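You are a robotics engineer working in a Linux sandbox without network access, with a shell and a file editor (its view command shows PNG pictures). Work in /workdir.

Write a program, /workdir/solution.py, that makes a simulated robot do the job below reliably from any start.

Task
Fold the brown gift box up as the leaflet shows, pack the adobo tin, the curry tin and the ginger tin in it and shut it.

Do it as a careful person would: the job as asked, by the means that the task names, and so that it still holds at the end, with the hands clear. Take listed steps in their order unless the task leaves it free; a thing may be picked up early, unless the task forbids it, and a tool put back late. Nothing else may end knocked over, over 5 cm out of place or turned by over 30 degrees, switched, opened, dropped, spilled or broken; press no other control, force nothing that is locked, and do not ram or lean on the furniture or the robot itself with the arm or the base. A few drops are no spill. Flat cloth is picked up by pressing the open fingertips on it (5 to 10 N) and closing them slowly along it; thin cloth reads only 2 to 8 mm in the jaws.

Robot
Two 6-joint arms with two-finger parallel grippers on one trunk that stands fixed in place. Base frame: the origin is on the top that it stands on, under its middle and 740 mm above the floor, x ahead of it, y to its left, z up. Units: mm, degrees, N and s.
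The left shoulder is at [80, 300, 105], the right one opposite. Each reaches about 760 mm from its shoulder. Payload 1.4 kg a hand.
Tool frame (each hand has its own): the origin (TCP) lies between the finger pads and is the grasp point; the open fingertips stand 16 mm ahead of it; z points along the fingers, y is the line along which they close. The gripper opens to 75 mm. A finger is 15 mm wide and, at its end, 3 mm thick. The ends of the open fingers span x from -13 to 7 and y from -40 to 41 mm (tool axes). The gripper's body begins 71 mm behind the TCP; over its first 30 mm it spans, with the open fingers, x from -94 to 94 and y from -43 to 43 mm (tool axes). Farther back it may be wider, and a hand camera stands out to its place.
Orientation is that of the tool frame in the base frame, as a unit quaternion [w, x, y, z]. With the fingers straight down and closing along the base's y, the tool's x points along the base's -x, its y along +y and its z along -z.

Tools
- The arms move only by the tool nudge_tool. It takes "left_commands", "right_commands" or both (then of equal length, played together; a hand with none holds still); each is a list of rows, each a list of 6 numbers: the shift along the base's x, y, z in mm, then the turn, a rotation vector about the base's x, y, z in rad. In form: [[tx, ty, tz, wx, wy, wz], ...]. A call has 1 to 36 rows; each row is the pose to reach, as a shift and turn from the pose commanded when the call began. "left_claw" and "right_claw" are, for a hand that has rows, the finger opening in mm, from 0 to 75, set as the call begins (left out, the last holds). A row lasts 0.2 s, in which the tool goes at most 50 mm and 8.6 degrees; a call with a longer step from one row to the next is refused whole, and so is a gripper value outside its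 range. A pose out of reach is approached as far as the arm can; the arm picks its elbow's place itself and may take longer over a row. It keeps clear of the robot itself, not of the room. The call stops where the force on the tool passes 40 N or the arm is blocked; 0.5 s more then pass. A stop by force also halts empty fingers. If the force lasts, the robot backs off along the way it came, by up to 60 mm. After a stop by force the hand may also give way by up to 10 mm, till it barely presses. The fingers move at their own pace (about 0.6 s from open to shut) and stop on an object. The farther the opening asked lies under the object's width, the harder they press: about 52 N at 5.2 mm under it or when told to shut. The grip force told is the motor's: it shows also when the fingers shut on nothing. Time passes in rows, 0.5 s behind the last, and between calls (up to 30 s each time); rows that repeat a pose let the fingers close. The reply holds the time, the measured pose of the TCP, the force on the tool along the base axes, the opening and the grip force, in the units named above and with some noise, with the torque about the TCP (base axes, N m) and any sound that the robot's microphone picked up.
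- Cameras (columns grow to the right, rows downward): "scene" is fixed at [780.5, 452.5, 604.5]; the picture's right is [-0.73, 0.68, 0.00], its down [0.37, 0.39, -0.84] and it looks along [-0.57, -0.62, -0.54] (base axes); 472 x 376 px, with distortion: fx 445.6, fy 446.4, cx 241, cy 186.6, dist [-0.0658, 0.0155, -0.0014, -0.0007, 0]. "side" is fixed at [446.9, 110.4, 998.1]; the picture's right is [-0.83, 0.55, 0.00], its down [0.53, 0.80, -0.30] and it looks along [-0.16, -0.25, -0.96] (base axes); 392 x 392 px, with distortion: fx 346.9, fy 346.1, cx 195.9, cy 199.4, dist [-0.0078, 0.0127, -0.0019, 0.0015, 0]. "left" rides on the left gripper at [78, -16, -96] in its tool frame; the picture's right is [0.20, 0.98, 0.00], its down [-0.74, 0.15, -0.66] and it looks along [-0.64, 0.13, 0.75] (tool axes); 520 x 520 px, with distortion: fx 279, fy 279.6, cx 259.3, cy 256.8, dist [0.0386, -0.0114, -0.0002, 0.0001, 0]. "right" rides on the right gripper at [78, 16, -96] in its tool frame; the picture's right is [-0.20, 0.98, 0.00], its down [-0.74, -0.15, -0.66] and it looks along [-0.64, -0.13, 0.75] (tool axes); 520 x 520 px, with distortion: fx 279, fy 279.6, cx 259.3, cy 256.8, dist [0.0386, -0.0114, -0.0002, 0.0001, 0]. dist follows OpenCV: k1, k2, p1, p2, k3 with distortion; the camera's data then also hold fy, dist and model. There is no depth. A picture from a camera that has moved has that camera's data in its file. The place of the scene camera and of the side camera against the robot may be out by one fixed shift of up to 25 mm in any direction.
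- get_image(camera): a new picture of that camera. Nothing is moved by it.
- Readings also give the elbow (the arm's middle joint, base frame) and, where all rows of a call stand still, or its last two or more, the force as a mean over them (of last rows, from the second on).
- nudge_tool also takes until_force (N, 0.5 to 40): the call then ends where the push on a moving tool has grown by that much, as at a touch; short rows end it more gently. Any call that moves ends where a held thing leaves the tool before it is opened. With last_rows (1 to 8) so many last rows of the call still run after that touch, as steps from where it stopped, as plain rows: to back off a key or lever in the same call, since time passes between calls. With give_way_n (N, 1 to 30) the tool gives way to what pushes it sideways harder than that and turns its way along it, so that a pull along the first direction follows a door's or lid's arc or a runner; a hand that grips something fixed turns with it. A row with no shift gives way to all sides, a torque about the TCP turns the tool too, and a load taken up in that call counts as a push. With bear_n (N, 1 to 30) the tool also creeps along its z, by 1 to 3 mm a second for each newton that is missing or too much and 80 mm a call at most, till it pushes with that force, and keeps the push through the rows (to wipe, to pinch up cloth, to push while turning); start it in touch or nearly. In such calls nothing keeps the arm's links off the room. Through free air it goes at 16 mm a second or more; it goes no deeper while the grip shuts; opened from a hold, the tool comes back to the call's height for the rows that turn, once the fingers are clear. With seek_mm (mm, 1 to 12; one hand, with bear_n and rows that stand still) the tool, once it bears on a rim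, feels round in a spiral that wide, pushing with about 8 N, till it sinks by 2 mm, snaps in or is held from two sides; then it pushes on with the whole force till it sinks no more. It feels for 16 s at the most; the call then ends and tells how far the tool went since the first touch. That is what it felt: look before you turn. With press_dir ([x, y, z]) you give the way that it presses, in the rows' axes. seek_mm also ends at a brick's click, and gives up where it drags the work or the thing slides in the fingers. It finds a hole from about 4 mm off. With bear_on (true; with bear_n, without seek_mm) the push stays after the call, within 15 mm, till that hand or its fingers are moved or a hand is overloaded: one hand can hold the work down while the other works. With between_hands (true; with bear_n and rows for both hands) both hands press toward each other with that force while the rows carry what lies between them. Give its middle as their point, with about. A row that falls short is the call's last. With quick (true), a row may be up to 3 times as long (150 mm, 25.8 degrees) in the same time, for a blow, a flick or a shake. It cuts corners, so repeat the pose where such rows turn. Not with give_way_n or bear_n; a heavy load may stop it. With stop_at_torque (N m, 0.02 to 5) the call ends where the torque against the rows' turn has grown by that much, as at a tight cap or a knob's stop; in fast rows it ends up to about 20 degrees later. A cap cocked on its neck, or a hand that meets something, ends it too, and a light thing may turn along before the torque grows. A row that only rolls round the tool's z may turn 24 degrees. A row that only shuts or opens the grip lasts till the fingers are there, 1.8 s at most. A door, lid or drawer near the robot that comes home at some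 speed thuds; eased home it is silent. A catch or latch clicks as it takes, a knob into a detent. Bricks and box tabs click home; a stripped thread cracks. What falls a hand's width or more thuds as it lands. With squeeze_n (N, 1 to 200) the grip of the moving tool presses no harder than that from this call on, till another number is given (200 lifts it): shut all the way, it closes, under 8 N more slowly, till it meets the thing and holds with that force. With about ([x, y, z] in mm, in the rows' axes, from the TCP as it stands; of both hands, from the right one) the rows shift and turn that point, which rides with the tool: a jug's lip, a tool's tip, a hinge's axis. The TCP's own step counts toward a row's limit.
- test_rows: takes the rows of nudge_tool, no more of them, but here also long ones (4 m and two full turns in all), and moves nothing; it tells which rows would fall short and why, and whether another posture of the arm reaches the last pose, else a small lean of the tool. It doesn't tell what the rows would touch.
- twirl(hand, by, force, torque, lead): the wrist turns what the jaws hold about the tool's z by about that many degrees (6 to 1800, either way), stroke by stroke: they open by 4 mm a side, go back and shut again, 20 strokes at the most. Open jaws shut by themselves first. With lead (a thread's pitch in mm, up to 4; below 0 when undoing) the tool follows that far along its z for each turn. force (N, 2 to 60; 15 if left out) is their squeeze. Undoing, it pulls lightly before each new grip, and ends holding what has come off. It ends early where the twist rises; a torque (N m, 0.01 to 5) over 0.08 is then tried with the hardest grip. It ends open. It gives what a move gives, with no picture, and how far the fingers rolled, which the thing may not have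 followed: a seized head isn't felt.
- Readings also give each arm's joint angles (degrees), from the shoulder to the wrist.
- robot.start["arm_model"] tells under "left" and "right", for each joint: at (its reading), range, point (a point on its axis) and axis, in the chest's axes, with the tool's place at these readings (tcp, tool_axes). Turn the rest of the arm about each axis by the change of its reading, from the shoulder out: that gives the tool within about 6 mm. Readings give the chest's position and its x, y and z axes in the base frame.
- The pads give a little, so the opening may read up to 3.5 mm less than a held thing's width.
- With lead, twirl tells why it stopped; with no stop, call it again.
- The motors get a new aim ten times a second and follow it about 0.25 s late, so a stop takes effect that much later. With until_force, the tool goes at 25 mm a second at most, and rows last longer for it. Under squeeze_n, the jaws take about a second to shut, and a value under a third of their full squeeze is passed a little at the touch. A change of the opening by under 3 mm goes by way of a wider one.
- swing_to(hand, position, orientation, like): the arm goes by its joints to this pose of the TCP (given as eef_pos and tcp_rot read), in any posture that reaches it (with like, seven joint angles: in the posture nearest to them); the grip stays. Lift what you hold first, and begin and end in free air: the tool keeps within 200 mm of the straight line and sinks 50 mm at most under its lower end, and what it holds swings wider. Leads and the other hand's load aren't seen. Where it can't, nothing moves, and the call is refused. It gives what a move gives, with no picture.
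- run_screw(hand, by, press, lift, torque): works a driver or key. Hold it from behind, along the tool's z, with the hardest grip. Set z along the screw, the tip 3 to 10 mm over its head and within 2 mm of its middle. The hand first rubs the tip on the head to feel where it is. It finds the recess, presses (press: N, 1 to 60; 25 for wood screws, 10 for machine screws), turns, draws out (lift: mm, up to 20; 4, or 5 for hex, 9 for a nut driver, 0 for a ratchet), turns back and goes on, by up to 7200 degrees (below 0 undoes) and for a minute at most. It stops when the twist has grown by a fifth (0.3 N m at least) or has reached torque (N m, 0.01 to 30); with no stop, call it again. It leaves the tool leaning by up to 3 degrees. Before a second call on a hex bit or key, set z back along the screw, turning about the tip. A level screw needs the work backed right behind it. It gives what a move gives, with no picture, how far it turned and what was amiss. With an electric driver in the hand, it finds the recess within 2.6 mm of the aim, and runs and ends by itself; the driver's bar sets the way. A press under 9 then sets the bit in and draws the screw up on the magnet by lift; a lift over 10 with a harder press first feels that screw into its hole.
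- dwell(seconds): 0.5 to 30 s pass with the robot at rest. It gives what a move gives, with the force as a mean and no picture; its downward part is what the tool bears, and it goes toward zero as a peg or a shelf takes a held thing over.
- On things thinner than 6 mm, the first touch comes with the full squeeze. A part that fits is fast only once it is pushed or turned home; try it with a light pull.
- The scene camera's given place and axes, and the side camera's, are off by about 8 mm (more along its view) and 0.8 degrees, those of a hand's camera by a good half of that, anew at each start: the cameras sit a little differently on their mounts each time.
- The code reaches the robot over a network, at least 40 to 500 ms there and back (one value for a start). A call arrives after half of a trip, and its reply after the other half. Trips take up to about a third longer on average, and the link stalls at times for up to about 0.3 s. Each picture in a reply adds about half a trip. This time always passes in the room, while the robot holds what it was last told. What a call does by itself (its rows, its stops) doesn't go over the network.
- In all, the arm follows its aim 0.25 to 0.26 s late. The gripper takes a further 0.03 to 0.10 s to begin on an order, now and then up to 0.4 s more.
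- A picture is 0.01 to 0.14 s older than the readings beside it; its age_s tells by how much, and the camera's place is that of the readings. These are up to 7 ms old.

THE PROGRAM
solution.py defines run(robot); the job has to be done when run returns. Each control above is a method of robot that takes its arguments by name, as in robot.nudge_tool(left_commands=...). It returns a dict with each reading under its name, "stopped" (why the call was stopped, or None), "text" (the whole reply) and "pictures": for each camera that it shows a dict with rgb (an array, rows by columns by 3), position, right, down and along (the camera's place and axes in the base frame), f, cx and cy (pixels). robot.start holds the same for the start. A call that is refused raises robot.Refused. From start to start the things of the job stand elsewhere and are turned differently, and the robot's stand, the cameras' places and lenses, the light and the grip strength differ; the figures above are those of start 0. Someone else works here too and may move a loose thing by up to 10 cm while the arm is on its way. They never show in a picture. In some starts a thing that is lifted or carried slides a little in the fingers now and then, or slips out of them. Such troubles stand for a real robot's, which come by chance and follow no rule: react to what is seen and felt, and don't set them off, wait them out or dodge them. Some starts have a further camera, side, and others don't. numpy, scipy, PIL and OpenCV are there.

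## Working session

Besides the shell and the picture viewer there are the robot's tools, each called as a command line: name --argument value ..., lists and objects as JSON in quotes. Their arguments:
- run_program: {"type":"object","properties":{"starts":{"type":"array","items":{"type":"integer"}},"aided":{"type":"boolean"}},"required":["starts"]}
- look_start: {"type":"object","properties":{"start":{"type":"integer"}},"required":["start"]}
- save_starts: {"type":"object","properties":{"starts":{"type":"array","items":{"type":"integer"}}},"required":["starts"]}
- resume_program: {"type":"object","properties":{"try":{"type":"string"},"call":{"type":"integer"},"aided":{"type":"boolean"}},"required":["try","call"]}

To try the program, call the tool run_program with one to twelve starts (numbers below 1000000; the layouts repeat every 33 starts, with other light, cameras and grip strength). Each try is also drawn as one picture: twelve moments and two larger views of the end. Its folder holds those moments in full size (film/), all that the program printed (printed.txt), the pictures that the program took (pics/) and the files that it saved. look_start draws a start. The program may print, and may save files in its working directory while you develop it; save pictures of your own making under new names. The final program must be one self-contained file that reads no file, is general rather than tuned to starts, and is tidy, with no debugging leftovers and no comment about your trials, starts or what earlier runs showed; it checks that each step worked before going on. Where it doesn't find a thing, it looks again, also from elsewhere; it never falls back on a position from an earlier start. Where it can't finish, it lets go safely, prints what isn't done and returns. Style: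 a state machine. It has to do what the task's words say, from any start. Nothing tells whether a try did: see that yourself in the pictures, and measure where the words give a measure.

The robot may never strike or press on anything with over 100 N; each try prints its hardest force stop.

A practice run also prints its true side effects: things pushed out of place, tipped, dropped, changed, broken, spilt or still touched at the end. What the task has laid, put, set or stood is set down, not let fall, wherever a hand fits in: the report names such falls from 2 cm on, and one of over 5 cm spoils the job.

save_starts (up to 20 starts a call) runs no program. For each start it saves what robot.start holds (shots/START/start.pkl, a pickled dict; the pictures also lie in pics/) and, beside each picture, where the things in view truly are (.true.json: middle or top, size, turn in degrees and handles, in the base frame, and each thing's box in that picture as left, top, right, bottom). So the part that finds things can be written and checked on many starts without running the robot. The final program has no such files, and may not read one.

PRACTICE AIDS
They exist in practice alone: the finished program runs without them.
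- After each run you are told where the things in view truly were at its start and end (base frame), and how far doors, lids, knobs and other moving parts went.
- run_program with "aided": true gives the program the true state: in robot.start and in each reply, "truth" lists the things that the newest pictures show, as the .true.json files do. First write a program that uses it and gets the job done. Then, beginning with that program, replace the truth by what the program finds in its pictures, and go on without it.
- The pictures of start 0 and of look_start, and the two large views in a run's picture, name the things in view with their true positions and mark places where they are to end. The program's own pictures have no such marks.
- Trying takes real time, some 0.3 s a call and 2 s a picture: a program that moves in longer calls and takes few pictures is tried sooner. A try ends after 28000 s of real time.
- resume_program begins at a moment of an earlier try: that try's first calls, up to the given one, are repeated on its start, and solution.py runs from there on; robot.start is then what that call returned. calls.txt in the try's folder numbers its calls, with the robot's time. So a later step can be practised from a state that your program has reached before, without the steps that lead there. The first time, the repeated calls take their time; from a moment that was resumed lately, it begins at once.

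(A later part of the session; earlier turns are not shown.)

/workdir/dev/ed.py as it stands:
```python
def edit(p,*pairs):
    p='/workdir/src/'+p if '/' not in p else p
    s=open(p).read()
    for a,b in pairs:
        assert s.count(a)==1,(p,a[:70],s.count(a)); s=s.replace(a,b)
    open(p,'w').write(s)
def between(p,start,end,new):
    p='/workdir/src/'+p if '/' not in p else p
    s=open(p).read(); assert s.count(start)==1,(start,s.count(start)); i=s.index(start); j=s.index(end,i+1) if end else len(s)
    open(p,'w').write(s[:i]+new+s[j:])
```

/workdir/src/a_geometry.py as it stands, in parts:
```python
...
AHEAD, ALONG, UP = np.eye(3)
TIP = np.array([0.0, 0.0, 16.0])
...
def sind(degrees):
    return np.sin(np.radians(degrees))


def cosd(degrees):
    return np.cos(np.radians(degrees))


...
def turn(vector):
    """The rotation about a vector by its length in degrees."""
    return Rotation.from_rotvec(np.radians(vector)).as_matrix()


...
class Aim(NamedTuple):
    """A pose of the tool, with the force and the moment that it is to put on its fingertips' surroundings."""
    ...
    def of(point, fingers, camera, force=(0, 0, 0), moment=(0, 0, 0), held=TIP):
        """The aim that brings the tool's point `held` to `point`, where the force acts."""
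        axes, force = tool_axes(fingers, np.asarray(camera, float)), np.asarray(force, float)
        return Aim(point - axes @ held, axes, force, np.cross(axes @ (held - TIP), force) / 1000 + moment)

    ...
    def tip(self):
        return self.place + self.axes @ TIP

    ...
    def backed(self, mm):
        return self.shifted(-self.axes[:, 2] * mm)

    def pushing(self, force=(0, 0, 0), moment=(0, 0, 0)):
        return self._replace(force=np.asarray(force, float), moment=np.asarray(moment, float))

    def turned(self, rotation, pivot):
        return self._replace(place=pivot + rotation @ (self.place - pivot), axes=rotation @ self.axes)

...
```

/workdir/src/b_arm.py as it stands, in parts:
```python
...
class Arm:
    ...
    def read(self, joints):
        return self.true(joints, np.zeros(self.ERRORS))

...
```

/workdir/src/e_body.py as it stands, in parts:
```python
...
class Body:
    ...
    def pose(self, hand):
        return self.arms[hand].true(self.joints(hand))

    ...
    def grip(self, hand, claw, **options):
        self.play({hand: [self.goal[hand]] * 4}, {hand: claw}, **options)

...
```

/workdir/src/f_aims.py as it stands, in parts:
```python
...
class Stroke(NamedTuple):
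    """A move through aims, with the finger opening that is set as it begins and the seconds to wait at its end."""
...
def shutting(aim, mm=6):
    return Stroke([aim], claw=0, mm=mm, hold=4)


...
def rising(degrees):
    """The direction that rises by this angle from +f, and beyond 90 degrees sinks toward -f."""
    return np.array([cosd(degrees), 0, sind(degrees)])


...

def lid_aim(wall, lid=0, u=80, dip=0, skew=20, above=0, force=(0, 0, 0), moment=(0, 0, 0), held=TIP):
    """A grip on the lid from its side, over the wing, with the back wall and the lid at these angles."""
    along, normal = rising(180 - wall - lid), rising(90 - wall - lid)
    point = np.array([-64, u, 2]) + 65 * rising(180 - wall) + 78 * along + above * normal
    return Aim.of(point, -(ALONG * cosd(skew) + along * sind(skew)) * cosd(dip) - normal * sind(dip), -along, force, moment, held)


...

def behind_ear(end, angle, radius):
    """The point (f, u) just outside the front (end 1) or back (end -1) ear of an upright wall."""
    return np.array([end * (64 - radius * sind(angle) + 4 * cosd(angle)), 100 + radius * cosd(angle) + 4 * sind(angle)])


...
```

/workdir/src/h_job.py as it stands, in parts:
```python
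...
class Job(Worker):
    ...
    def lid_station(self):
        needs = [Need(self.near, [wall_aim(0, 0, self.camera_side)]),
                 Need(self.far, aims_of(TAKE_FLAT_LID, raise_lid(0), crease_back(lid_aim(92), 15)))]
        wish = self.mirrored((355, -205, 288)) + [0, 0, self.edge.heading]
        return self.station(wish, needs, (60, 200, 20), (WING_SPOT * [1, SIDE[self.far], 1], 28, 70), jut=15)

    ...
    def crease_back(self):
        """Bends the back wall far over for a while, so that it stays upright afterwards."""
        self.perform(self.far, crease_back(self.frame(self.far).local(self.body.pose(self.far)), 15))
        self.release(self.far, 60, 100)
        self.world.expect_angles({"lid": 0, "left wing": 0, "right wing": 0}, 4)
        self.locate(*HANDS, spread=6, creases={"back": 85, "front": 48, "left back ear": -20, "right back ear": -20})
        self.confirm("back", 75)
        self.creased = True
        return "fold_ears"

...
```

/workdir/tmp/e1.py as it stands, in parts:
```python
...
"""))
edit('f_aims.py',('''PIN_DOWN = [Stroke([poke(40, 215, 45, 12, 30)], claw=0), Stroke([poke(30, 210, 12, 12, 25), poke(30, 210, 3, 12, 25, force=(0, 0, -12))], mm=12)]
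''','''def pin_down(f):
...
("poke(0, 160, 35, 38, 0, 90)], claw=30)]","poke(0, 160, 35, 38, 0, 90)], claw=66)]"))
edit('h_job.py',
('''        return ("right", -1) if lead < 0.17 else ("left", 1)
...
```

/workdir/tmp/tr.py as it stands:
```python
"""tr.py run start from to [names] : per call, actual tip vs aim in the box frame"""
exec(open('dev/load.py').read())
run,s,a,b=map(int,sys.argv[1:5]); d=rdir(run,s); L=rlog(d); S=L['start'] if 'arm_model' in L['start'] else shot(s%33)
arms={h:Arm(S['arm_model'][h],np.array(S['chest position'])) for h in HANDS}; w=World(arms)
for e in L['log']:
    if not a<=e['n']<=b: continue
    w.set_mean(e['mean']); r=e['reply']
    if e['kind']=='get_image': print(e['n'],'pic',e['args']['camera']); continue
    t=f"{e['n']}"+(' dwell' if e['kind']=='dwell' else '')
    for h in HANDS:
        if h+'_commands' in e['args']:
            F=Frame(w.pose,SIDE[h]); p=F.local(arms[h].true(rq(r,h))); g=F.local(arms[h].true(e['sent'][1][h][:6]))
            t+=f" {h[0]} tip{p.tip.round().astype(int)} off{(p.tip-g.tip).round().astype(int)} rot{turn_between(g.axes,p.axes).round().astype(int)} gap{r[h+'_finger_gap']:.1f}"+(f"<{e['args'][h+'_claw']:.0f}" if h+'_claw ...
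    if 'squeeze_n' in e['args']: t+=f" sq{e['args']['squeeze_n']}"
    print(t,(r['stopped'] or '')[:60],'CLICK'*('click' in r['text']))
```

View /workdir/tmp/a.png

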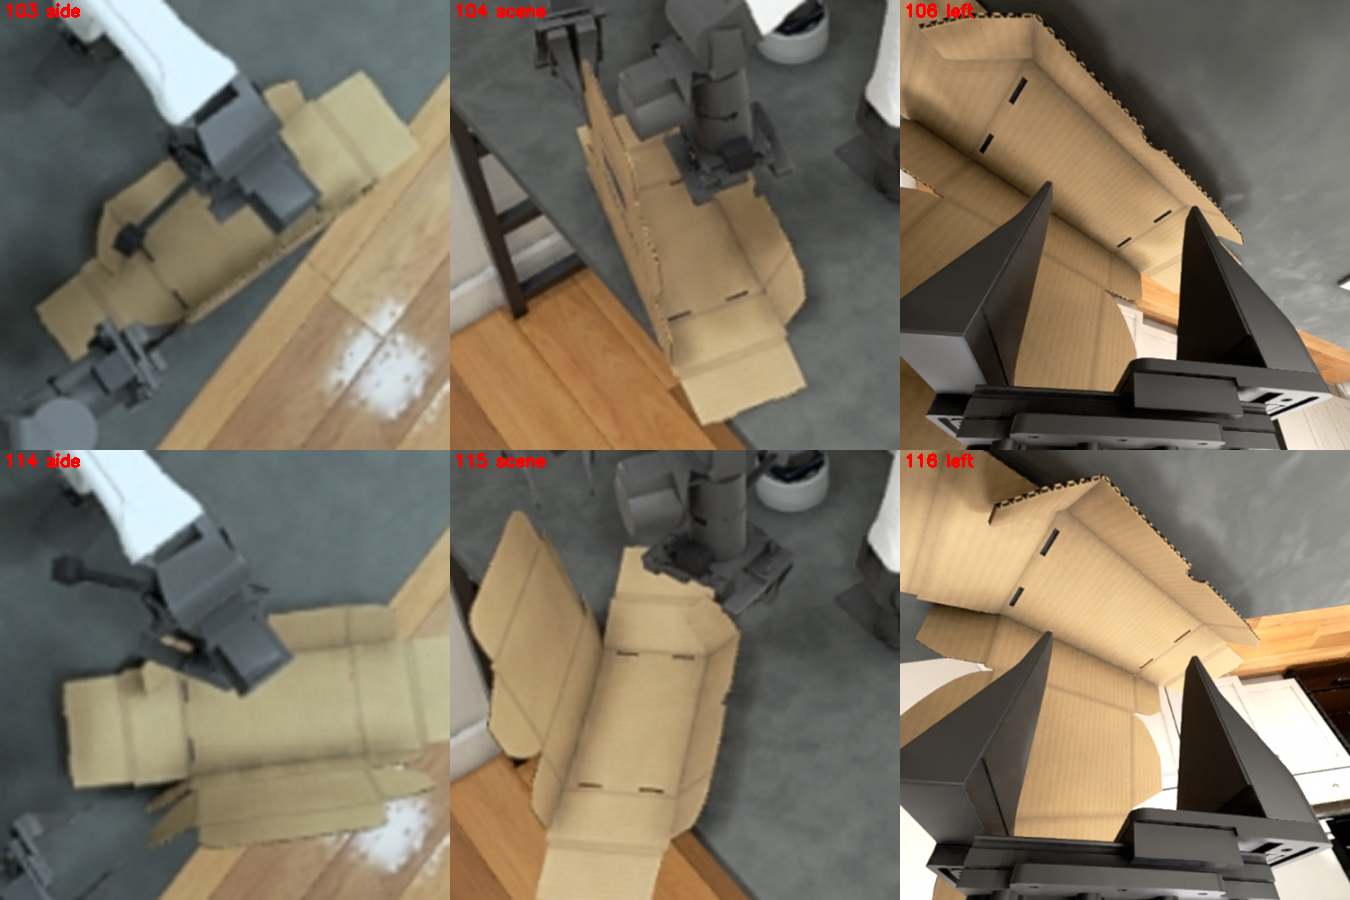

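```bash
cd /workdir; export OMP_NUM_THREADS=1; sed -n 1,75p src/c_box.py; python3 tmp/tr.py 93 31 95 99;  python3 tmp/tr.py 93 16 108 112; python3 tmp/tr.py 93 16 120 120; python3 tmp/tr.py 93 2 107 111; python3 tmp/tr.py 93 1 108 112; python3 tmp/tr.py 93 1 120 120; python3 tmp/tr.py 93 7 95 99;python3 tmp/tr.py 93 29 109 113
```

```text
# ---------------------------------------------------------------------------------------------------------------- box

CARD = 3.0


def mirrored(half):
    return half + [(f, -u) for f, u in half[::-1]]


def blank_panels():
    """Each panel of the flat blank: its parent, a point and the direction of its crease, and its outline (f, u)."""
    ear = [(66, 100), (126.5, 100), (125, 135), (110, 160), (66, 160)]
    wing = [(-131.5, 92), (-132, 100), (-137.5, 111), (-149.7, 125.3), (-166, 138.5), (-185, 148), (-226.5, 148), (-247.3, 94), (-247.3, 92)]
    panels = {
        "base": (None, (0, 0), (0, 0), mirrored([(64, 103.3), (-64, 103.3)])),
        "front": ("base", (64, 0), (0, -1), mirrored([(117.5, 0.1), (120.7, 7.8), (129, 11), (129, 100), (64, 100)])),
        "back": ("base", (-64, 0), (0, 1), mirrored([(-64, 100), (-129, 100)])),
        "lid": ("back", (-129, 0), (0, 1), mirrored([(-129, 92), (-254.3, 92)])),
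        "flap": ("lid", (-254.3, 0), (0, 1), mirrored([(-254.3, 87.4), (-294, 87.4), (-306, 82.5), (-312, 70)])),
    }
    for side, sign in SIDE.items():
        for name, parent, crease, outline in (
                ("front ear", "front", 100, ear),
                ("back ear", "back", 100, [(-f, u) for f, u in ear]),
                ("outer", "base", 103.3, [(65.4, 103.3), (65.4, 168.4), (-65.4, 168.4), (-65.4, 103.3)]),
                ("top", side + " outer", 168.4, [(61.2, 168.4), (61.2, 175.2), (-61.2, 175.2), (-61.2, 168.4)]),
                ("inner", side + " top", 175.2, [(60, 175.2), (60, 238), (-60, 238), (-60, 175.2)]),
                ("wing", "lid", 92, wing)):
            panels[f"{side} {name}"] = (parent, (0, sign * crease), (sign, 0), [(f, sign * u) for f, u in outline])
    return panels


PANELS = blank_panels()
NAMES = list(PANELS)


def anticlockwise(outline):
    outline = np.array(outline, np.float32)
    return outline.astype(float)[::1 if cv2.contourArea(outline, True) > 0 else -1]


def sides_of(outline):
    """The start, end and right-hand normal of each side of a polygon."""
    ends = np.roll(outline, -1, axis=0)
    return zip(outline, ends, unit((ends - outline)[:, ::-1] * [1, -1]))


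def panel_bounds():
    """Half planes (normal, offset) that enclose each panel, the same number for all."""
    hulls = [anticlockwise(cv2.convexHull(np.array(outline, np.float32))[:, 0]) for *_, outline in PANELS.values()]
    most = max(len(hull) for hull in hulls)
    return np.array([np.resize([(*normal, -normal @ start) for start, _, normal in sides_of(hull)], (most, 3)) for hull in hulls])


def rim_points(step=6):
    """Points along all outlines: (f, u), the outward normal, the panel's number and the number of the straight edge."""
    sides = [(panel, *side) for panel, (*_, outline) in enumerate(PANELS.values())
             for side in sides_of(anticlockwise(outline)) if norm(side[1] - side[0]) > step]
    rows = np.array([(*(start + (end - start) * share), *normal, panel, edge)
                     for edge, (panel, start, end, normal) in enumerate(sides)
                     for count in [int(norm(end - start) / step)] for share in (np.arange(count) + 0.5) / count])
    return rows[:, :2], rows[:, 2:4], rows[:, 4].astype(int), rows[:, 5].astype(int)


def lineage(name):
    return {name} | lineage(PANELS[name][0]) if name else set()


BOUNDS = panel_bounds()
RIM, RIM_NORMAL, RIM_PANEL, RIM_EDGE = rim_points()
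PIVOTS = np.array([(*pivot, CARD / 2) for _, pivot, _, _ in PANELS.values()])
CREASES = np.array([(*direction, 0) for _, _, direction, _ in PANELS.values()], float)
MOVED_BY = np.array([[crease in lineage(name) for crease in NAMES] for name in NAMES])
95 r tip[-206  163   84] off[ 1 -1  1] rot[0 0 0] gap74.7<75  
96 r tip[-206  100   16] off[ 1 -1  0] rot[0 0 0] gap74.7  
97 r tip[-176   85   86] off[ -7   5 -13] rot[ 2 -1 -2] gap74.7  
98 r tip[-193   83   63] off[-3  3 -5] rot[ 1 -1 -1] gap2.1<0  
99 r tip[-54  89 132] off[  5   9 -13] rot[ 3 -2  0] gap2.1  
108 r tip[-208  164   82] off[-1  1  0] rot[0 0 0] gap75.1<75  
109 r tip[-207  102   17] off[0 1 0] rot[0 0 0] gap75.1  
110 r tip[-176   86   87] off[ -6   6 -12] rot[ 2 -2 -2] gap75.1  
111 r tip[-194   82   64] off[-4  2 -4] rot[ 1 -1 -1] gap2.3<0  
112 r tip[-57  91 132] off[  2  11 -12] rot[ 3 -2  0] gap2.3  
120 r tip[51 97 70] off[2 1 3] rot[-1  0  0] gap2.5  
107 l tip[-208  164   83] off[-1  1  0] rot[0 0 0] gap75.1<75  
108 l tip[-205  102   15] off[ 2  2 -2] rot[0 0 0] gap75.1  
109 l tip[-176   85   86] off[ -6   5 -13] rot[ 2 -1 -2] gap75.1  
110 l tip[-194   82   62] off[-3  2 -6] rot[ 1 -1 -1] gap2.2<0  
111 l tip[-64  90 135] off[ -5  10 -10] rot[ 2 -1 -2] gap2.2 stopped in row 16 (left hand): the arm was blocked; the comm 
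108 l tip[-206  164   81] off[ 1  0 -2] rot[ 0 -1  0] gap74.9<75  
109 l tip[-204  101   16] off[ 3  0 -1] rot[ 0 -1  0] gap74.9  
110 l tip[-175   86   85] off[ -5   6 -13] rot[ 2 -2 -2] gap74.9  
111 l tip[-192   82   63] off[-2  2 -6] rot[ 1 -2 -1] gap2.2<0  
112 l tip[-60  94 127] off[ -1  14 -18] rot[ 4 -2 -1] gap2.2  
120 l tip[45 98 76] off[-1 -2 16] rot[-4 -1 -1] gap2.1 stopped in row 14 (left hand): the arm was blocked; the comm 
95 l tip[-209  166   82] off[-2  2 -1] rot[0 0 0] gap75.0<75  
96 l tip[-206  101   14] off[ 1  0 -3] rot[0 0 0] gap75.0  
97 l tip[-177   85   87] off[ -7   5 -12] rot[ 2 -1 -2] gap75.0  
98 l tip[-195   82   63] off[-4  2 -5] rot[ 1 -1 -1] gap2.2<0  
99 l tip[-58  88 135] off[  1   8 -10] rot[ 2 -2  0] gap2.2 stopped in row 17 (left hand): the arm was blocked; the comm 
109 r tip[-208  165   83] off[-1  2  0] rot[0 0 0] gap75.1<75  
110 r tip[-206  101   15] off[ 1  0 -2] rot[0 0 0] gap75.1  
111 r tip[-174   84   87] off[ -4   4 -12] rot[ 2 -1 -1] gap75.1  
112 r tip[-193   83   62] off[-2  3 -6] rot[ 1 -1 -1] gap1.9<0  
113 r tip[-61  90 136] off[-2 10 -9] rot[ 2 -1 -1] gap1.9 stopped in row 16 (right hand): the arm was blocked; the com 
```

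```bash
cd /workdir; cat tmp/why.py; cat tmp/st.py; cat dev/load.py; cat dev/ed.py
```

```text
"""why.py start station_method [args] : rooms at the wished and the chosen pose"""
__name__='x'; exec(open('tmp/st.py').read())
_st=Worker.station
def st(self,wish,needs,*a,**k):
    out=_st(self,wish,needs,*a,**k)
    for tag,p in (('wish',np.array(wish,float)),('best',out[0])):
        bad=[]
        for n in needs:
            for i,aim in enumerate(n.aims):
                r=[float(x[0]) for x in self.rooms(p[None],[Need(n.hand,[aim],n.side)])]
                if min(r)<20: bad.append(f'{n.hand[0]}{i}:'+'/'.join(f'{x:.0f}' for x in r))
        print('  ',tag,p.round(),f'floor {self.floor_room(p[None])[0]:.0f}',' '.join(bad))
    return out
Worker.station=st
for s in map(int,sys.argv[2:]):
    j=setup(s); j.camera_side=SIDE[j.near]; j.world.expect_pose(j.mirrored((320,-170,280)),1); j.world.expect_angles({'front':88},1); print(s,j.edge.distance.round()); eval('j.'+sys.argv[1])
exec(open('dev/load.py').read()); exec(open('dev/fake.py').read())
def setup(s):
    S=shot(s); job=Job(Fake(S)); w=job.world; T=truth(s); b=T['brown gift box']
    w.expect_pose(np.r_[b['centre'][:2],b['yaw']],15,0.02)
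    for c in job.fixed+list(HANDS): w.correct(job.views[c])
    job.tins={n:np.array(T[n]['centre']) for n in TINS}; P=np.array(list(job.tins.values())); a=unit(P[0]-P[2])
    job.board=Frame((*P[1,:2],np.degrees(np.arctan2(a[1],a[0])))); job.calibrated=list(HANDS)
    if (w.pose[1]+P[1,1])/2>270: job.near,job.far=job.far,job.near
    job.edge=TableEdge.find([w.orient(v) for v in job.views.values()],w.box())
    return job
if __name__=='__main__':
    out={}
    for s in range(33):
        j=setup(s); out[s]=j.edge and (tuple(j.edge.outward),j.edge.distance); print(s,j.edge and (round(np.degrees(np.arctan2(*j.edge.outward[1::-1]))),round(j.edge.distance)),end='; ')
    pickle.dump(out,open('tmp/edge.pkl','wb'))
import sys,os,pickle,json,glob,time
for _f in sorted(glob.glob('/workdir/src/*.py')): exec(compile(open(_f).read(),_f,'exec'))
np.set_printoptions(suppress=True,precision=1,linewidth=180)
from PIL import Image
def shot(s): return pickle.load(open(f'/workdir/shots/{s}/start.pkl','rb'))
def truth(s):
    th={}
    for f in glob.glob(f'/workdir/shots/{s}/pics/*.true.json'):
        for t in json.load(open(f))['things']: th[t['name']]=t
    return th
def rundir(run): return sorted(glob.glob('/workdir/runs/*'))[run] if run<0 else glob.glob(f'/workdir/runs/{run:03d}_*')[0]
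def runpic(run,name):
    d=rundir(run); p=json.load(open(f'{d}/pics/{name}.json')); p['rgb']=np.array(Image.open(f'{d}/pics/{name}.png').convert('RGB')); return p
def runlog(run): return pickle.load(open(rundir(run)+'/log.pkl','rb'))
def drawn(world,view,scale=1,box=None):
    im=cv2.resize(np.clip(view.image,0,255).astype(np.uint8)[...,::-1],None,fx=scale,fy=scale,interpolation=cv2.INTER_CUBIC).copy()
    o=Outline(world.orient(view),box or world.box())
    if len(o.points):
        for p,l,f in zip(o.pixels,o.likelihoods(view),o.free):
            cv2.circle(im,tuple(((p+.5)*scale*4-2).round().astype(int)),5,((0,200,0) if f else (255,160,0)) if l>.4 else (0,0,255),-1,cv2.LINE_AA,2)
    return im
def sheet(ims,cols,w=400,labels=None,name='a'):
    ims=[cv2.resize(i,(w,int(w*i.shape[0]/i.shape[1])),interpolation=cv2.INTER_AREA) for i in ims]; h=max(i.shape[0] for i in ims)
    for i,l in zip(ims,labels or []): cv2.putText(i,str(l),(4,16),0,.55,(0,0,255),2)
    ims=[np.pad(i,((0,h-i.shape[0]),(0,0),(0,0))) for i in ims]
    while len(ims)%cols: ims.append(ims[0]*0)
    cv2.imwrite(f'/workdir/tmp/{name}.png',np.vstack([np.hstack(ims[i:i+cols]) for i in range(0,len(ims),cols)]))
def startviews(S):
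    arms={h:Arm(S['arm_model'][h],np.array(S['chest position'])) for h in HANDS}; w=World(arms)
    q={h:np.array(S[h+'_joint angles'])[Arm.JOINTS] for h in HANDS}; views={}
    for c,p in S['pictures'].items():
        balls=TRUNK.joined(*[arm_balls(arms[h],h,q[h],75).part(GRIPPER if h==c else slice(None)) for h in HANDS])
        views[c]=View(c,p,q.get(c),balls)
    return w,views
def rdir(run,start=None): return sorted(glob.glob(f'/workdir/runs/{run:03d}_start{"*" if start is None else start}'))[0]
def rlog(d):
    L=pickle.load(open(d+'/log.pkl','rb')); nums=sorted(int(os.path.basename(f).split('_')[0]) for f in glob.glob(d+'/pics/*.png')); ims=[e for e in L['log'] if e['kind']=='get_image']
    for e,n in zip(ims[::-1],nums[::-1]): e['pic']=n
    return L
def rpic(d,n,cam):
    p=json.load(open(f'{d}/pics/{n:03d}_{cam}.json')); p['rgb']=np.array(Image.open(f'{d}/pics/{n:03d}_{cam}.png').convert('RGB')); return p
def rq(reply,h): return np.array(reply[h+'_joint angles'])[Arm.JOINTS]
def edit(p,*pairs):
    p='/workdir/src/'+p if '/' not in p else p
    s=open(p).read()
    for a,b in pairs:
        assert s.count(a)==1,(p,a[:70],s.count(a)); s=s.replace(a,b)
    open(p,'w').write(s)
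def between(p,start,end,new):
    p='/workdir/src/'+p if '/' not in p else p
    s=open(p).read(); assert s.count(start)==1,(start,s.count(start)); i=s.index(start); j=s.index(end,i+1) if end else len(s)
    open(p,'w').write(s[:i]+new+s[j:])
```

```bash
cd /workdir; export OMP_NUM_THREADS=1; python3 - <<'E'
exec(open('dev/ed.py').read())
between('f_aims.py','def lid_aim(','def behind_ear(','''def lid_aim(wall, lid=0, along=102, u=61, skew=35, dip=0, above=0, held=TIP):
    """A grip on the lid from its free corner, over the wing, with the back wall and the lid at these angles."""
    out, normal = rising(180 - wall - lid), rising(90 - wall - lid)
    point = np.array([-64, u, 2]) + 65 * rising(180 - wall) + along * out + above * normal
    return Aim.of(point, -(ALONG * cosd(skew) + out * sind(skew)) * cosd(dip) - normal * sind(dip), -out, held=held)


def lower_finger(*place):
    return lid_aim(*place, held=TIP - 37.5 * ALONG)


WING_SPOT = np.array([-207, 180, 0])
TAKE_FLAT_LID = [Stroke([lower_finger(0, 0, 78, 185, 0, 35, 50)], claw=75),
                 Stroke([lower_finger(0, 0, 78, u, 0, 35, -16) for u in (180, 122)], mm=15),
                 Stroke([lower_finger(25, 10, 78, 118, 10, 15, -5), lower_finger(25, 10, 85, 110, 20, 5, -5),
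                         lower_finger(28, 10, 102, 60, 35, 0, -8)], mm=15),
                 shutting(lid_aim(30, 5), 8)]


def take_raised_lid(wall, lid):
    return [Stroke([lid_aim(wall, lid).backed(110)], claw=60), Stroke([lid_aim(wall, lid)]), shutting(lid_aim(wall, lid))]


def loaded_lid(grip, wall, down, ahead):
    """A grip on the lid with a force that acts on the back wall's top, so that the lid's own crease stays straight."""
    force, top = np.array([ahead, 0, -down]), np.array([-64, grip.tip[1], 2]) + 65 * rising(180 - wall)
    return grip.pushing(force, np.cross(top - grip.tip, force) / 1000)


def raise_lid(start):
    return [Stroke([loaded_lid(lid_aim(wall), wall, down, ahead) for wall, down, ahead in ((45, 1, 2), (70, 3, 3), (92, 9, 3))
                    if wall > min(start, 80)], mm=20)]


def crease_back(grip):
    """Swings a grip on the lid round the back wall's crease as far over as that goes, and back to upright."""
    start = math.degrees(math.atan2(-grip.axes[2, 0], grip.axes[0, 0]))

    def at(wall, down, ahead=0):
        return loaded_lid(grip.turned(turn(ALONG * (wall - start)), np.array([-64, 0, 2])), wall, down, ahead)
    return [Stroke([at(105, 10, 3), at(120, 10, 2), at(135, 10, 1), at(145, 11)], mm=15, wait=45),
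            Stroke([at(120, 7), at(100, 4), at(88, 2)], mm=20)]


''')
edit('h_job.py',('crease_back(lid_aim(92), 15)','crease_back(lid_aim(92))'),('self.body.pose(self.far)), 15))','self.body.pose(self.far))))'))
E
python3 tmp/why.py 'lid_station()' 0 1 2 5 7 13 16 22 27 31 15
```

```text
0 462.0
   wish [ 355. -205.  288.] floor 26 l5:-63/95 l6:-111/84 l7:-39/100
   best [ 383. -203.  296.] floor 29 
1 415.0
   wish [ 355. -205.  289.] floor 41 l5:-59/98 l6:-106/83 l7:-35/105
   best [ 340. -198.  291.] floor 27 l13:114/18/20
2 422.0
   wish [ 355. -205.  288.] floor 85 l5:-81/98 l6:-131/86 l7:-55/103
   best [ 346. -193.  293.] floor 72 l13:112/19/22
5 464.0
   wish [ 355.  205. -108.] floor 109 r5:-72/136 r6:-121/134 r7:-47/137
   best [ 385.  183. -116.] floor 141 r6:18/150
7 411.0
   wish [ 355. -205.  288.] floor 27 l5:-68/125 l6:-117/117 l7:-43/130
   best [ 339. -218.  291.] floor 31 l13:113/14/17
13 412.0
   wish [ 355. -205.  288.] floor 4 l5:-68/97 l6:-116/88 l7:-43/102
   best [ 339. -238.  292.] floor 26 l13:110/15/14
16 471.0
   wish [ 355.  205. -108.] floor 55 r5:-78/136 r6:-128/134 r7:-53/136
   best [ 401.  193. -118.] floor 121 r6:12/148
22 411.0
   wish [ 355. -205.  288.] floor -5 l5:-84/121 l6:-134/116 l7:-58/124
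   best [ 339. -259.  295.] floor 19 l13:101/5/5
27 520.0
   wish [ 355. -205.  288.] floor -5 l5:-80/107 l6:-129/87 l7:-54/111
   best [ 497. -173.  308.] floor 20 l5:-17/134 l6:-44/124 l7:-8/136
31 423.0
   wish [ 355.  205. -108.] floor 170 r5:-79/136 r6:-128/134 r7:-53/136
   best [ 331.   88. -112.] floor 208 
15 319.0
   wish [ 355. -205.  243.] floor 187 l0:-1056/100 l1:-990/88 l2:-961/99 l3:-725/108 l4:-1258/104 l5:-1659/114 l6:-1798/111 l7:-1554/116 l8:-889/125 l9:-287/130/129 l15:-82/131 l16:-393/129
   best [ 174. -288.  270.] floor 135 r0:21/-58 l5:-88/113 l6:-133/111 l7:-65/115 l11:187/7/5 l12:149/-32/-35 l13:127/-49/-51 l14:187/7
```

```bash
cd /workdir; sed -n 76,125p src/c_box.py; sed -n 1,345p src/d_world.py
```

```text
class Box:
    """The box's panels in space, for a pose (x, y, yaw, z, tilt about x, tilt about y) and the crease angles."""

    def __init__(self, pose, angles):
        self.centre = np.array([pose[0], pose[1], pose[3]])
        turns, shifts = [turn([pose[4], pose[5], 0]) @ Frame(pose[:3]).axes], [self.centre]
        for name, own, pivot in list(zip(NAMES, turn(CREASES * angles[:, None]), PIVOTS))[1:]:
            parent = NAMES.index(PANELS[name][0])
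            turns.append(turns[parent] @ own)
            shifts.append(turns[parent] @ (pivot - own @ pivot) + shifts[parent])
        self.turns, self.shifts = np.array(turns), np.array(shifts)

    def points(self, panels, flat):
        """Where points of the flat blank, each on one of these panels, are now."""
        return np.einsum("nij,nj->ni", self.turns[panels], flat) + self.shifts[panels]

    def rim(self, outward=0):
        return self.points(RIM_PANEL, np.c_[RIM + outward * RIM_NORMAL, np.zeros(len(RIM))])

    def local(self, points):
        """The points in each panel's coordinates, with heights from the middle of the card: (panel, point, 3)."""
        return (np.reshape(points, (1, -1, 3)) - self.shifts[:, None]) @ self.turns - CARD / 2 * UP

    @staticmethod
    def outside(local):
        return (local[..., :2] @ np.swapaxes(BOUNDS[..., :2], 1, 2) + BOUNDS[:, None, :, 2]).max(-1)

    def gap_to(self, balls):
        local = self.local(balls.centres)
        away = np.hypot(np.maximum(self.outside(local), 0), local[..., 2]).min(0) - CARD / 2
        return (away.reshape(balls.centres.shape[:-1]) - balls.radii).min(-1)

    def hits(self, eye, points, margin=0.0):
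        """How far behind each point the line of sight through it meets each panel; infinite where it misses."""
        start, ends = self.local(eye), self.local(points)
        share = start[..., 2] / (start[..., 2] - ends[..., 2] + 1e-9)
        met = (share > 0) & (self.outside(start + (ends - start) * share[..., None]) < margin)
        return np.where(met, (share - 1) * norm(points - eye), np.inf)

    def motions(self, panels, points):
        """How the points move for a unit change of each pose value and crease angle: (point, value, 3)."""
        every = np.arange(len(NAMES))
        axes = np.vstack([UP, AHEAD, ALONG, np.einsum("nij,nj->ni", self.turns, CREASES)])
        pivots = np.vstack([np.tile(self.centre, (3, 1)), self.points(every, PIVOTS)])
        moved = np.c_[np.ones((len(points), 3)), MOVED_BY[panels]]
        swings = np.radians(np.cross(axes, points[:, None] - pivots)) * moved[..., None]
        shifts = np.tile(np.eye(3), (len(points), 1, 1))
        return np.concatenate([shifts[:, :2], swings[:, :1], shifts[:, 2:], swings[:, 1:]], axis=1)


# ------------------------------------------------------------------------------------------------------------- seeing

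def ramp(values, low, high):
    return np.clip((values - low) / (high - low), 0, 1)


def balanced(rgb):
    """The picture, smoothed and with its colour cast taken out: a good part of any picture shows grey things."""
    image = cv2.GaussianBlur(np.asarray(rgb, np.float32), (0, 0), 0.7)
    logs = np.log(image[::3, ::3].reshape(-1, 3) + 8)
    logs = logs[(logs[:, 1] > np.log(45)) & (logs.max(1) < np.log(245))]
    if len(logs) < 100:
        return image
    greys = logs[np.argsort(logs[:, 0] - logs[:, 2])[len(logs) // 12:len(logs) // 3]]
    cast = np.median(greys - greys.mean(1, keepdims=True), axis=0)
    return image * np.exp(-np.clip(cast, -0.15, 0.15)).astype(np.float32)


def warmth(colours):
    """How surely colours are those of card or wood, and not of the grey table or the robot."""
    red, green, blue = np.moveaxis(colours + 8, -1, 0)
    return ramp(np.log(red / blue), 0.12, 0.26) * ramp(np.log(green / blue), 0.03, 0.11) * ramp(red, 35, 60)


def cardness(colours):
    """How surely colours are those of lit card, which is yellower than the floor."""
    red, green, blue = np.moveaxis(colours + 8, -1, 0)
    return warmth(colours) * ramp(0.9 * np.log(green / blue) - np.log(red / green), -0.05, 0.03)


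class View:
    """A picture, its lens and its camera's pose as given and as estimated, with the robot's shape at that time."""

    def __init__(self, camera, picture, joints, robot):
        self.camera, self.joints, self.robot = camera, joints, robot
        self.image = balanced(picture["rgb"])
        axes = np.column_stack([picture["right"], picture["down"], picture["along"]])
        self.given = self.eye = Aim(np.array(picture["position"], float), Rotation.from_matrix(axes).as_matrix())
        self.matrix = np.array([[picture["f"], 0, picture["cx"]], [0, picture.get("fy", picture["f"]), picture["cy"]], [0, 0, 1.0]])
        self.dist = np.array(picture.get("dist", np.zeros(5)), float)

    def imagined(self, arm, joints, robot):
        """The view that this hand's camera would have at other joint readings."""
        other, now, then = copy.copy(self), arm.read(self.joints), arm.read(joints)
        other.joints, other.robot = joints, robot
        other.given = self.given.turned(then.axes @ now.axes.T, now.place).shifted(then.place - now.place)
        return other

    def depths(self, points):
        return (points - self.eye.place) @ self.eye.axes[:, 2]

    def project(self, points):
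        local = (points - self.eye.place) @ self.eye.axes
        x, y = np.moveaxis(local[..., :2] / np.maximum(local[..., 2:], 1), -1, 0)
        square = np.minimum(x * x + y * y, 2)
        k1, k2, p1, p2, k3 = self.dist
        gain = 1 + square * (k1 + square * (k2 + square * k3))
        bent = np.stack([x * gain + 2 * p1 * x * y + p2 * (square + 2 * x * x), y * gain + 2 * p2 * x * y + p1 * (square + 2 * y * y)], -1)
        return bent * np.diag(self.matrix)[:2] + self.matrix[:2, 2]

    def on_plane(self, pixels, height):
        flat = cv2.undistortPoints(np.reshape(pixels, (-1, 1, 2)).astype(float), self.matrix, self.dist)[:, 0]
        rays = np.c_[flat, np.ones(len(flat))] @ self.eye.axes.T
        return self.eye.place + rays * ((height - self.eye.place[2]) / np.minimum(rays[:, 2:], -1e-3))

    def frames(self, points, border=4):
        pixels = self.project(points)
        return (self.depths(points) > 30) & (pixels > border).all(-1) & (pixels < np.array(self.image.shape[1::-1]) - border).all(-1)

    def shows(self, points):
        """Whether points are in the picture and not behind the robot."""
        rays = np.reshape(points - self.eye.place, (-1, 3))
        toward = self.robot.centres - self.eye.place
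        along = unit(rays) @ toward.T
        covered = (along > 0) & (along < norm(rays)[:, None] + self.robot.radii) & (norm(toward) ** 2 - along ** 2 < self.robot.radii ** 2)
        return self.frames(points) & ~covered.any(1).reshape(points.shape[:-1])

    def uncovered(self):
        """An image that is 1 where the robot does not hide the table."""
        height, width = self.image.shape[:2]
        grid = np.mgrid[4:height:8, 4:width:8][::-1].transpose(1, 2, 0)
        return cv2.resize(self.shows(self.on_plane(grid, 0)).reshape(grid.shape[:2]).astype(np.float32), (width, height))

    def sample(self, pixels, image=None):
        """The picture's values at these pixels, given in rows."""
        grid = np.reshape(pixels, (-1, pixels.shape[-2], 2)).astype(np.float32)
        values = cv2.remap(self.image if image is None else image, grid, None, cv2.INTER_LINEAR, borderMode=cv2.BORDER_REPLICATE)
        return values.reshape(pixels.shape[:-1] + values.shape[2:])


class Outline:
    """The points of the box's rims that should show as edges in a view."""

    def __init__(self, view, box, panels=None):
        eye = view.eye.place
        chosen = np.flatnonzero(np.isin(RIM_PANEL, RIM_PANEL if panels is None else panels))
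        upper = box.local(eye)[RIM_PANEL[chosen], 0, 2] > 0
        points = box.points(RIM_PANEL[chosen], np.c_[RIM[chosen], CARD * upper])
        shown = view.shows(points)
        chosen, points = chosen[shown], points[shown]
        turns = box.turns[RIM_PANEL[chosen]]
        outward = np.einsum("nij,nj->ni", turns[..., :2], RIM_NORMAL[chosen])
        along = np.cross(turns[..., 2], outward)
        aside = np.cross(along, unit(points - eye))
        aside *= np.sign((aside * outward).sum(1))[:, None]
        millimetres = view.depths(points) / view.matrix[0, 0]
        stride = unit(aside) * (2.5 + 1.5 * millimetres)[:, None]
        inside, beyond = (box.hits(eye, points + sign * stride).min(0) for sign in (-1, 1))
        near = 5 + (norm(stride) + 2) / np.maximum(abs((unit(points - eye) * turns[..., 2]).sum(1)), 0.1)
        keep = (abs(inside) < near) & (beyond > near) & (norm(aside) > 0.3)
        self.points, self.millimetres, self.free = points[keep], millimetres[keep], np.isinf(beyond[keep])
        self.panels, self.edges = RIM_PANEL[chosen][keep], RIM_EDGE[chosen][keep]
        self.pixels = view.project(self.points)
        self.normals = unit(view.project(self.points + along[keep]) - self.pixels)[:, ::-1] * [1, -1]
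        self.normals *= np.sign(((view.project(self.points + stride[keep]) - self.pixels) * self.normals).sum(1))[:, None]
        self.slopes = ((view.project(self.points[:, None] + np.eye(3)) - self.pixels[:, None]) * self.normals[:, None]).sum(-1)
        self.noise = np.hypot(0.45, 0.6 / self.millimetres)
        self.shares = np.where(self.free, 1, 0.4) * np.minimum(1, 3 / np.bincount(self.edges)[self.edges])

    def candidates(self, view, reach, count=4):
        """The offsets in pixels and the weights of the likeliest card edges on each point's normal."""
        steps = np.arange(-reach - 3, reach + 4)
        tangents = self.normals[:, None, ::-1] * [1, -1]
        grid = self.pixels[:, None] + self.normals[:, None] * steps[:, None]
        before, middle, after = (view.sample(grid + shift * tangents) for shift in (-1.5, 0, 1.5))
        colours = (before + middle + after) / 3
        across = norm(colours[:, 2:] - colours[:, :-2]) / 2
        contrast = (across - norm(after - before)[:, 1:-1] / 3) / (norm(colours[:, 1:-1]) + 40)
        left, centre, right = across[:, 1:-3], across[:, 2:-2], across[:, 3:-1]
        warm = warmth(colours)
        weights = ((centre > left) & (centre >= right)) * ramp(contrast[:, 2:-2], 0.012, 0.07) * warm[:, :-6]
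        weights *= np.where(self.free[:, None], 1 - 0.6 * warm[:, 6:], 0.6)
        offsets = steps[3:-3] + (left - right) / np.minimum(2 * (left + right - 2 * centre), -1e-6)
        best = np.argsort(-weights, axis=1)[:, :count]
        return np.take_along_axis(np.clip(offsets, -reach, reach), best, 1), np.take_along_axis(weights, best, 1)

    def likelihoods(self, view):
        """How well each point lies on an edge, from 0 to 1."""
        offsets, weights = self.candidates(view, 6)
        return (ramp(weights, 0, 0.3) * np.exp(-(offsets / (1 + 2 * self.noise[:, None])) ** 2)).max(1)

    def evidence(self, view):
        """Counts the points that lie on an edge against those that don't."""
        return (self.likelihoods(view) - 0.35) @ (np.where(self.free, 1, 0.6) / np.maximum(self.millimetres, 1)) if len(self.points) else 0


def best_alignment(effects, offsets, weights, outline, starts, blurs):
    """Finds the standard normal variables whose effects bring most points onto edges, from several starts."""
    variables = starts
    for blur in blurs:
        noise = np.hypot(outline.noise, blur)
        misses = offsets - (variables @ effects.T)[..., None]
        fits = weights * np.exp(-0.5 * (misses / (1.5 * noise[:, None])) ** 2)
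        total = fits.sum(-1) + 0.03
        trust = fits.sum(-1) / total * outline.shares / noise ** 2
        targets = (fits * offsets).sum(-1) / (total - 0.03 + 1e-9)
        scores = np.log(total) @ np.sqrt(outline.shares) - 0.5 * (variables ** 2).sum(1)
        weighted = np.swapaxes(effects * trust[..., None], 1, 2)
        variables = np.linalg.solve(weighted @ effects + np.eye(effects.shape[1]), weighted @ targets[..., None])[..., 0]
    best = scores.argmax()
    return variables[best], trust[best]


class World:
    """One Gaussian estimate of the arms' errors, the cameras' errors, the box's pose and its crease angles."""
    ARM_USUAL = [0, 0, 0, 0, 0, 0, 6, 0, -1.5, 0, -0.8, 0, 0, 0, 0.5, 0.27, 0.4, 0.4]
    ARM_SPREAD = [1.4, 1.4, 1.4, 2, 2, 2, 3.5, 3.5, 2, 0.3, 0.3, 0.7, 0.7, 1, 0.12, 0.12, 0.12, 0.12]
    PARTS = {"left arm": ARM_SPREAD, "right arm": ARM_SPREAD,
             "left": [5] * 3 + [0.4] * 3, "right": [5] * 3 + [0.4] * 3,
             "scene": [16] * 3 + [0.9] * 3, "side": [16] * 3 + [0.9] * 3,
             "shake": [0.6] * 3 + [0.12] * 3,
             "pose": [0, 0, 0, 0.1, 0.02, 0.02], "creases": [0.2] * len(NAMES)}

    def __init__(self, arms):
        self.arms = arms
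        spread = np.concatenate(list(self.PARTS.values()))
        ends = np.cumsum([len(part) for part in self.PARTS.values()])
        self.at = {name: np.arange(end - len(part), end) for (name, part), end in zip(self.PARTS.items(), ends)}
        self.covariance = np.diag(spread ** 2)
        self.set_mean(np.r_[self.ARM_USUAL, self.ARM_USUAL, np.zeros(len(spread) - 2 * Arm.ERRORS)])
        self.random = np.random.default_rng(0)

    def set_mean(self, mean):
        self.mean = mean
        for hand in HANDS:
            self.arms[hand].error = mean[self.at[hand + " arm"]]

    def reset(self, indices, values, spreads):
        self.mean[indices] = values
        self.covariance[indices] = self.covariance[:, indices] = 0
        self.covariance[indices, indices] = np.square(spreads)

    @property
    def pose(self):
        return self.mean[self.at["pose"][:3]]

    def box(self):
        return Box(self.mean[self.at["pose"]], self.mean[self.at["creases"]])

    def angle(self, name):
        return self.mean[self.creases(name)[0]]

    def creases(self, *names):
        return self.at["creases"][[NAMES.index(name) for name in names]]

    def expect_pose(self, pose, spread, rocking=0.3):
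        """The box is now near this pose, to so many millimetres; it may stand off level by so many degrees."""
        self.reset(self.at["pose"], [*pose, 0, 0, 0], [spread, spread, 0.4 * spread, 1.2 * rocking, rocking, rocking])

    def expect_angles(self, angles, spread):
        self.reset(self.creases(*angles), list(angles.values()), [spread] * len(angles))

    def eye(self, view, mean):
        """The camera's true pose for these values."""
        error, eye = mean[self.at[view.camera]], view.given
        if view.camera not in HANDS:
            return Aim(eye.place + error[:3], turn(error[3:]) @ eye.axes)
        arm, error = self.arms[view.camera], error + mean[self.at["shake"]]
        read, true = arm.read(view.joints), arm.true(view.joints, mean[self.at[view.camera + " arm"]])
        return Aim(true.place + true.axes @ ((eye.place - read.place) @ read.axes + error[:3]),
                   true.axes @ turn(error[3:]) @ read.axes.T @ eye.axes)

    def orient(self, view):
        view.eye = self.eye(view, self.mean)
        return view

    def eye_motions(self, view):
        """The shift and the turn in radians of the camera for a unit change of each value."""
        motions, eye = np.zeros((6, len(self.mean))), self.eye(view, self.mean)
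        parts = [view.camera] + ([view.camera + " arm", "shake"] if view.camera in HANDS else [])
        for index in np.concatenate([self.at[part] for part in parts]):
            moved = self.eye(view, self.mean + 0.1 * (np.arange(len(self.mean)) == index))
            motions[:, index] = np.r_[moved.place - eye.place, np.radians(turn_between(eye.axes, moved.axes))] / 0.1
        return motions

    def effects(self, view, outline, eye_motions):
        """How far each point of an outline moves along its normal for a unit change of each value."""
        effects = -np.c_[outline.slopes, np.cross(outline.points - view.eye.place, outline.slopes)] @ eye_motions
        own = np.r_[self.at["pose"], self.at["creases"]]
        effects[:, own] = np.einsum("nvi,ni->nv", self.box().motions(outline.panels, outline.points), outline.slopes)
        return effects

    def root(self):
        values, vectors = np.linalg.eigh(self.covariance)
        return vectors * np.sqrt(np.maximum(values, 0))

    def correct(self, view, least=0.45):
        """Fits the box's outline to a picture and keeps the result if it is good; gives the share of points that fit."""
        self.reset(self.at["shake"], 0, self.PARTS["shake"])
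        prior, root, eye_motions = self.mean.copy(), self.root(), self.eye_motions(view)
        variables = np.zeros(len(prior))
        for starts, widest in ((48, 70), (6, 12), (1, 5)):
            outline = Outline(self.orient(view), self.box())
            if outline.free.sum() < 8:
                self.set_mean(prior)
                return None
            effects = self.effects(view, outline, eye_motions) @ root
            basis = np.linalg.svd(effects, full_matrices=False)[2][:24].T
            reach = int(min(widest, 4 + 2.5 * np.percentile(norm(effects), 90)))
            offsets, weights = outline.candidates(view, reach)
            guesses = variables @ basis + self.random.normal(size=(starts, basis.shape[1])) * np.linspace(0, reach > 12 or 0.3, starts)[:, None]
            found, trust = best_alignment(effects @ basis, offsets + (effects @ variables)[:, None], weights, outline, guesses,
                                          np.r_[np.geomspace(reach / 4, 0.3, 8), 0, 0])
            variables = basis @ found
            self.set_mean(prior + root @ variables)
        outline = Outline(self.orient(view), self.box())
        fit = outline.likelihoods(view)[outline.free].mean() if outline.free.any() else 0
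        if fit < least:
            self.set_mean(prior)
        else:
            self.covariance = root @ np.linalg.solve(effects.T @ (effects * trust[:, None]) + np.eye(len(prior)), root.T)
        return fit

    def measure(self, effects, misses, noise):
        gain = np.linalg.solve(effects @ self.covariance @ effects.T + noise ** 2 * np.eye(len(misses)), effects @ self.covariance).T
        self.set_mean(self.mean + gain @ misses)
        self.covariance = self.covariance - gain @ effects @ self.covariance

    def search(self, views, centre, spread):
        """The pose within a spread of a centre at which the box best covers what looks like card in the views."""
        box, home, probes = self.box(), Frame(self.pose), []
        inner, outer = box.rim(-8)[::3], box.rim(14)[::3]
        for view in map(self.orient, views):
            beside = outer[np.isinf(box.hits(view.eye.place, outer, 6).min(0))]
            points = home.inside(np.vstack([inner, beside]))
            signs = np.r_[np.full(len(inner), 1 / len(inner)), np.full(len(beside), -1 / len(beside))]
            probes.append((view, points, signs, (cardness(view.image) - 0.5) * view.uncovered()))
        poses = centre + self.random.uniform(-1, 1, (5000, 3)) * spread
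        for scatter in (14, 9, 5, 3, 0):
            frames, scores = Frame(poses), 0
            for view, points, signs, image in probes:
                moved = frames.points(points)
                scores = scores + (view.sample(view.project(moved), image) * view.frames(moved)) @ signs
            best = poses[np.argsort(-scores)[:25]]
            poses = np.vstack([best, np.repeat(best, 20, 0) + self.random.normal(size=(500, 3)) * [1, 1, 0.35] * scatter])
        return best[0]

    def scan(self, views, name, angles):
        """The evidence in these views for each of these angles of a crease."""
        moved, creases = np.flatnonzero(MOVED_BY[:, NAMES.index(name)]), self.mean[self.at["creases"]]
        boxes = [Box(self.mean[self.at["pose"]], np.where(np.array(NAMES) == name, angle, creases)) for angle in angles]
        return np.sum([[Outline(view, box, moved).evidence(view) for box in boxes] for view in map(self.orient, views)], axis=0)

    def read_creases(self, views, expected):
        """Sets creases to the angles that the views show, else to the expected ones; gives those that they don't show."""
        unseen = []
        for name in sorted(expected, key=NAMES.index):
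            angles = np.arange(-55 if "ear" in name or "wing" in name else -5, 116, 2.5)
            evidence = self.scan(views, name, angles)
            scores = evidence - np.minimum(((angles - expected[name]) / 10) ** 2, 4)
            best = scores.argmax()
            if evidence[best] > 3 and scores[best] > scores[abs(angles - angles[best]) > 12].max() + 2:
                self.expect_angles({name: angles[best]}, 2.5)
            else:
                self.expect_angles({name: expected[name]}, 8)
                unseen.append(name)
        return unseen

    def track(self, views, spread, rocking):
        """Finds the box in these views: near its last pose, or farther off if that fits them clearly better."""
        mean, covariance, last, outcomes = self.mean, self.covariance, self.pose, []
        for pose, width, handicap in ((last, spread, 0), (self.search(views, last, (130, 130, 35)), 12, 8)):
            if outcomes and norm((pose - self.pose) * [1, 1, 2]) < 14:
                break
            self.set_mean(mean.copy())
            self.covariance = covariance.copy()
            self.expect_pose(pose, width, rocking)
            for view in views:
                self.correct(view)
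            evidence = sum(Outline(self.orient(view), self.box()).evidence(view) for view in views)
            outcomes.append((evidence - handicap, self.mean, self.covariance))
        _, mean, self.covariance = max(outcomes, key=lambda outcome: outcome[0])
        self.set_mean(mean)

    def sight_fingertips(self, views):
        """Finds the open fingertips in a hand's pictures, which tells how its camera sits; gives whether they were found."""
        view = self.orient(views[-1])
        lit = np.max([(seen.image[..., 0] - seen.image[..., 2]) for seen in views], axis=0)
        tips = np.array([[6, -39, 16], [6, 39, 16]])
        found = []
        for column, row in view.project(self.on_tool(view, tips)).astype(int):
            patch = lit[max(row - 45, 0):row + 60, max(column - 50, 0):column + 50]
            ground = np.median(patch[:12])
```

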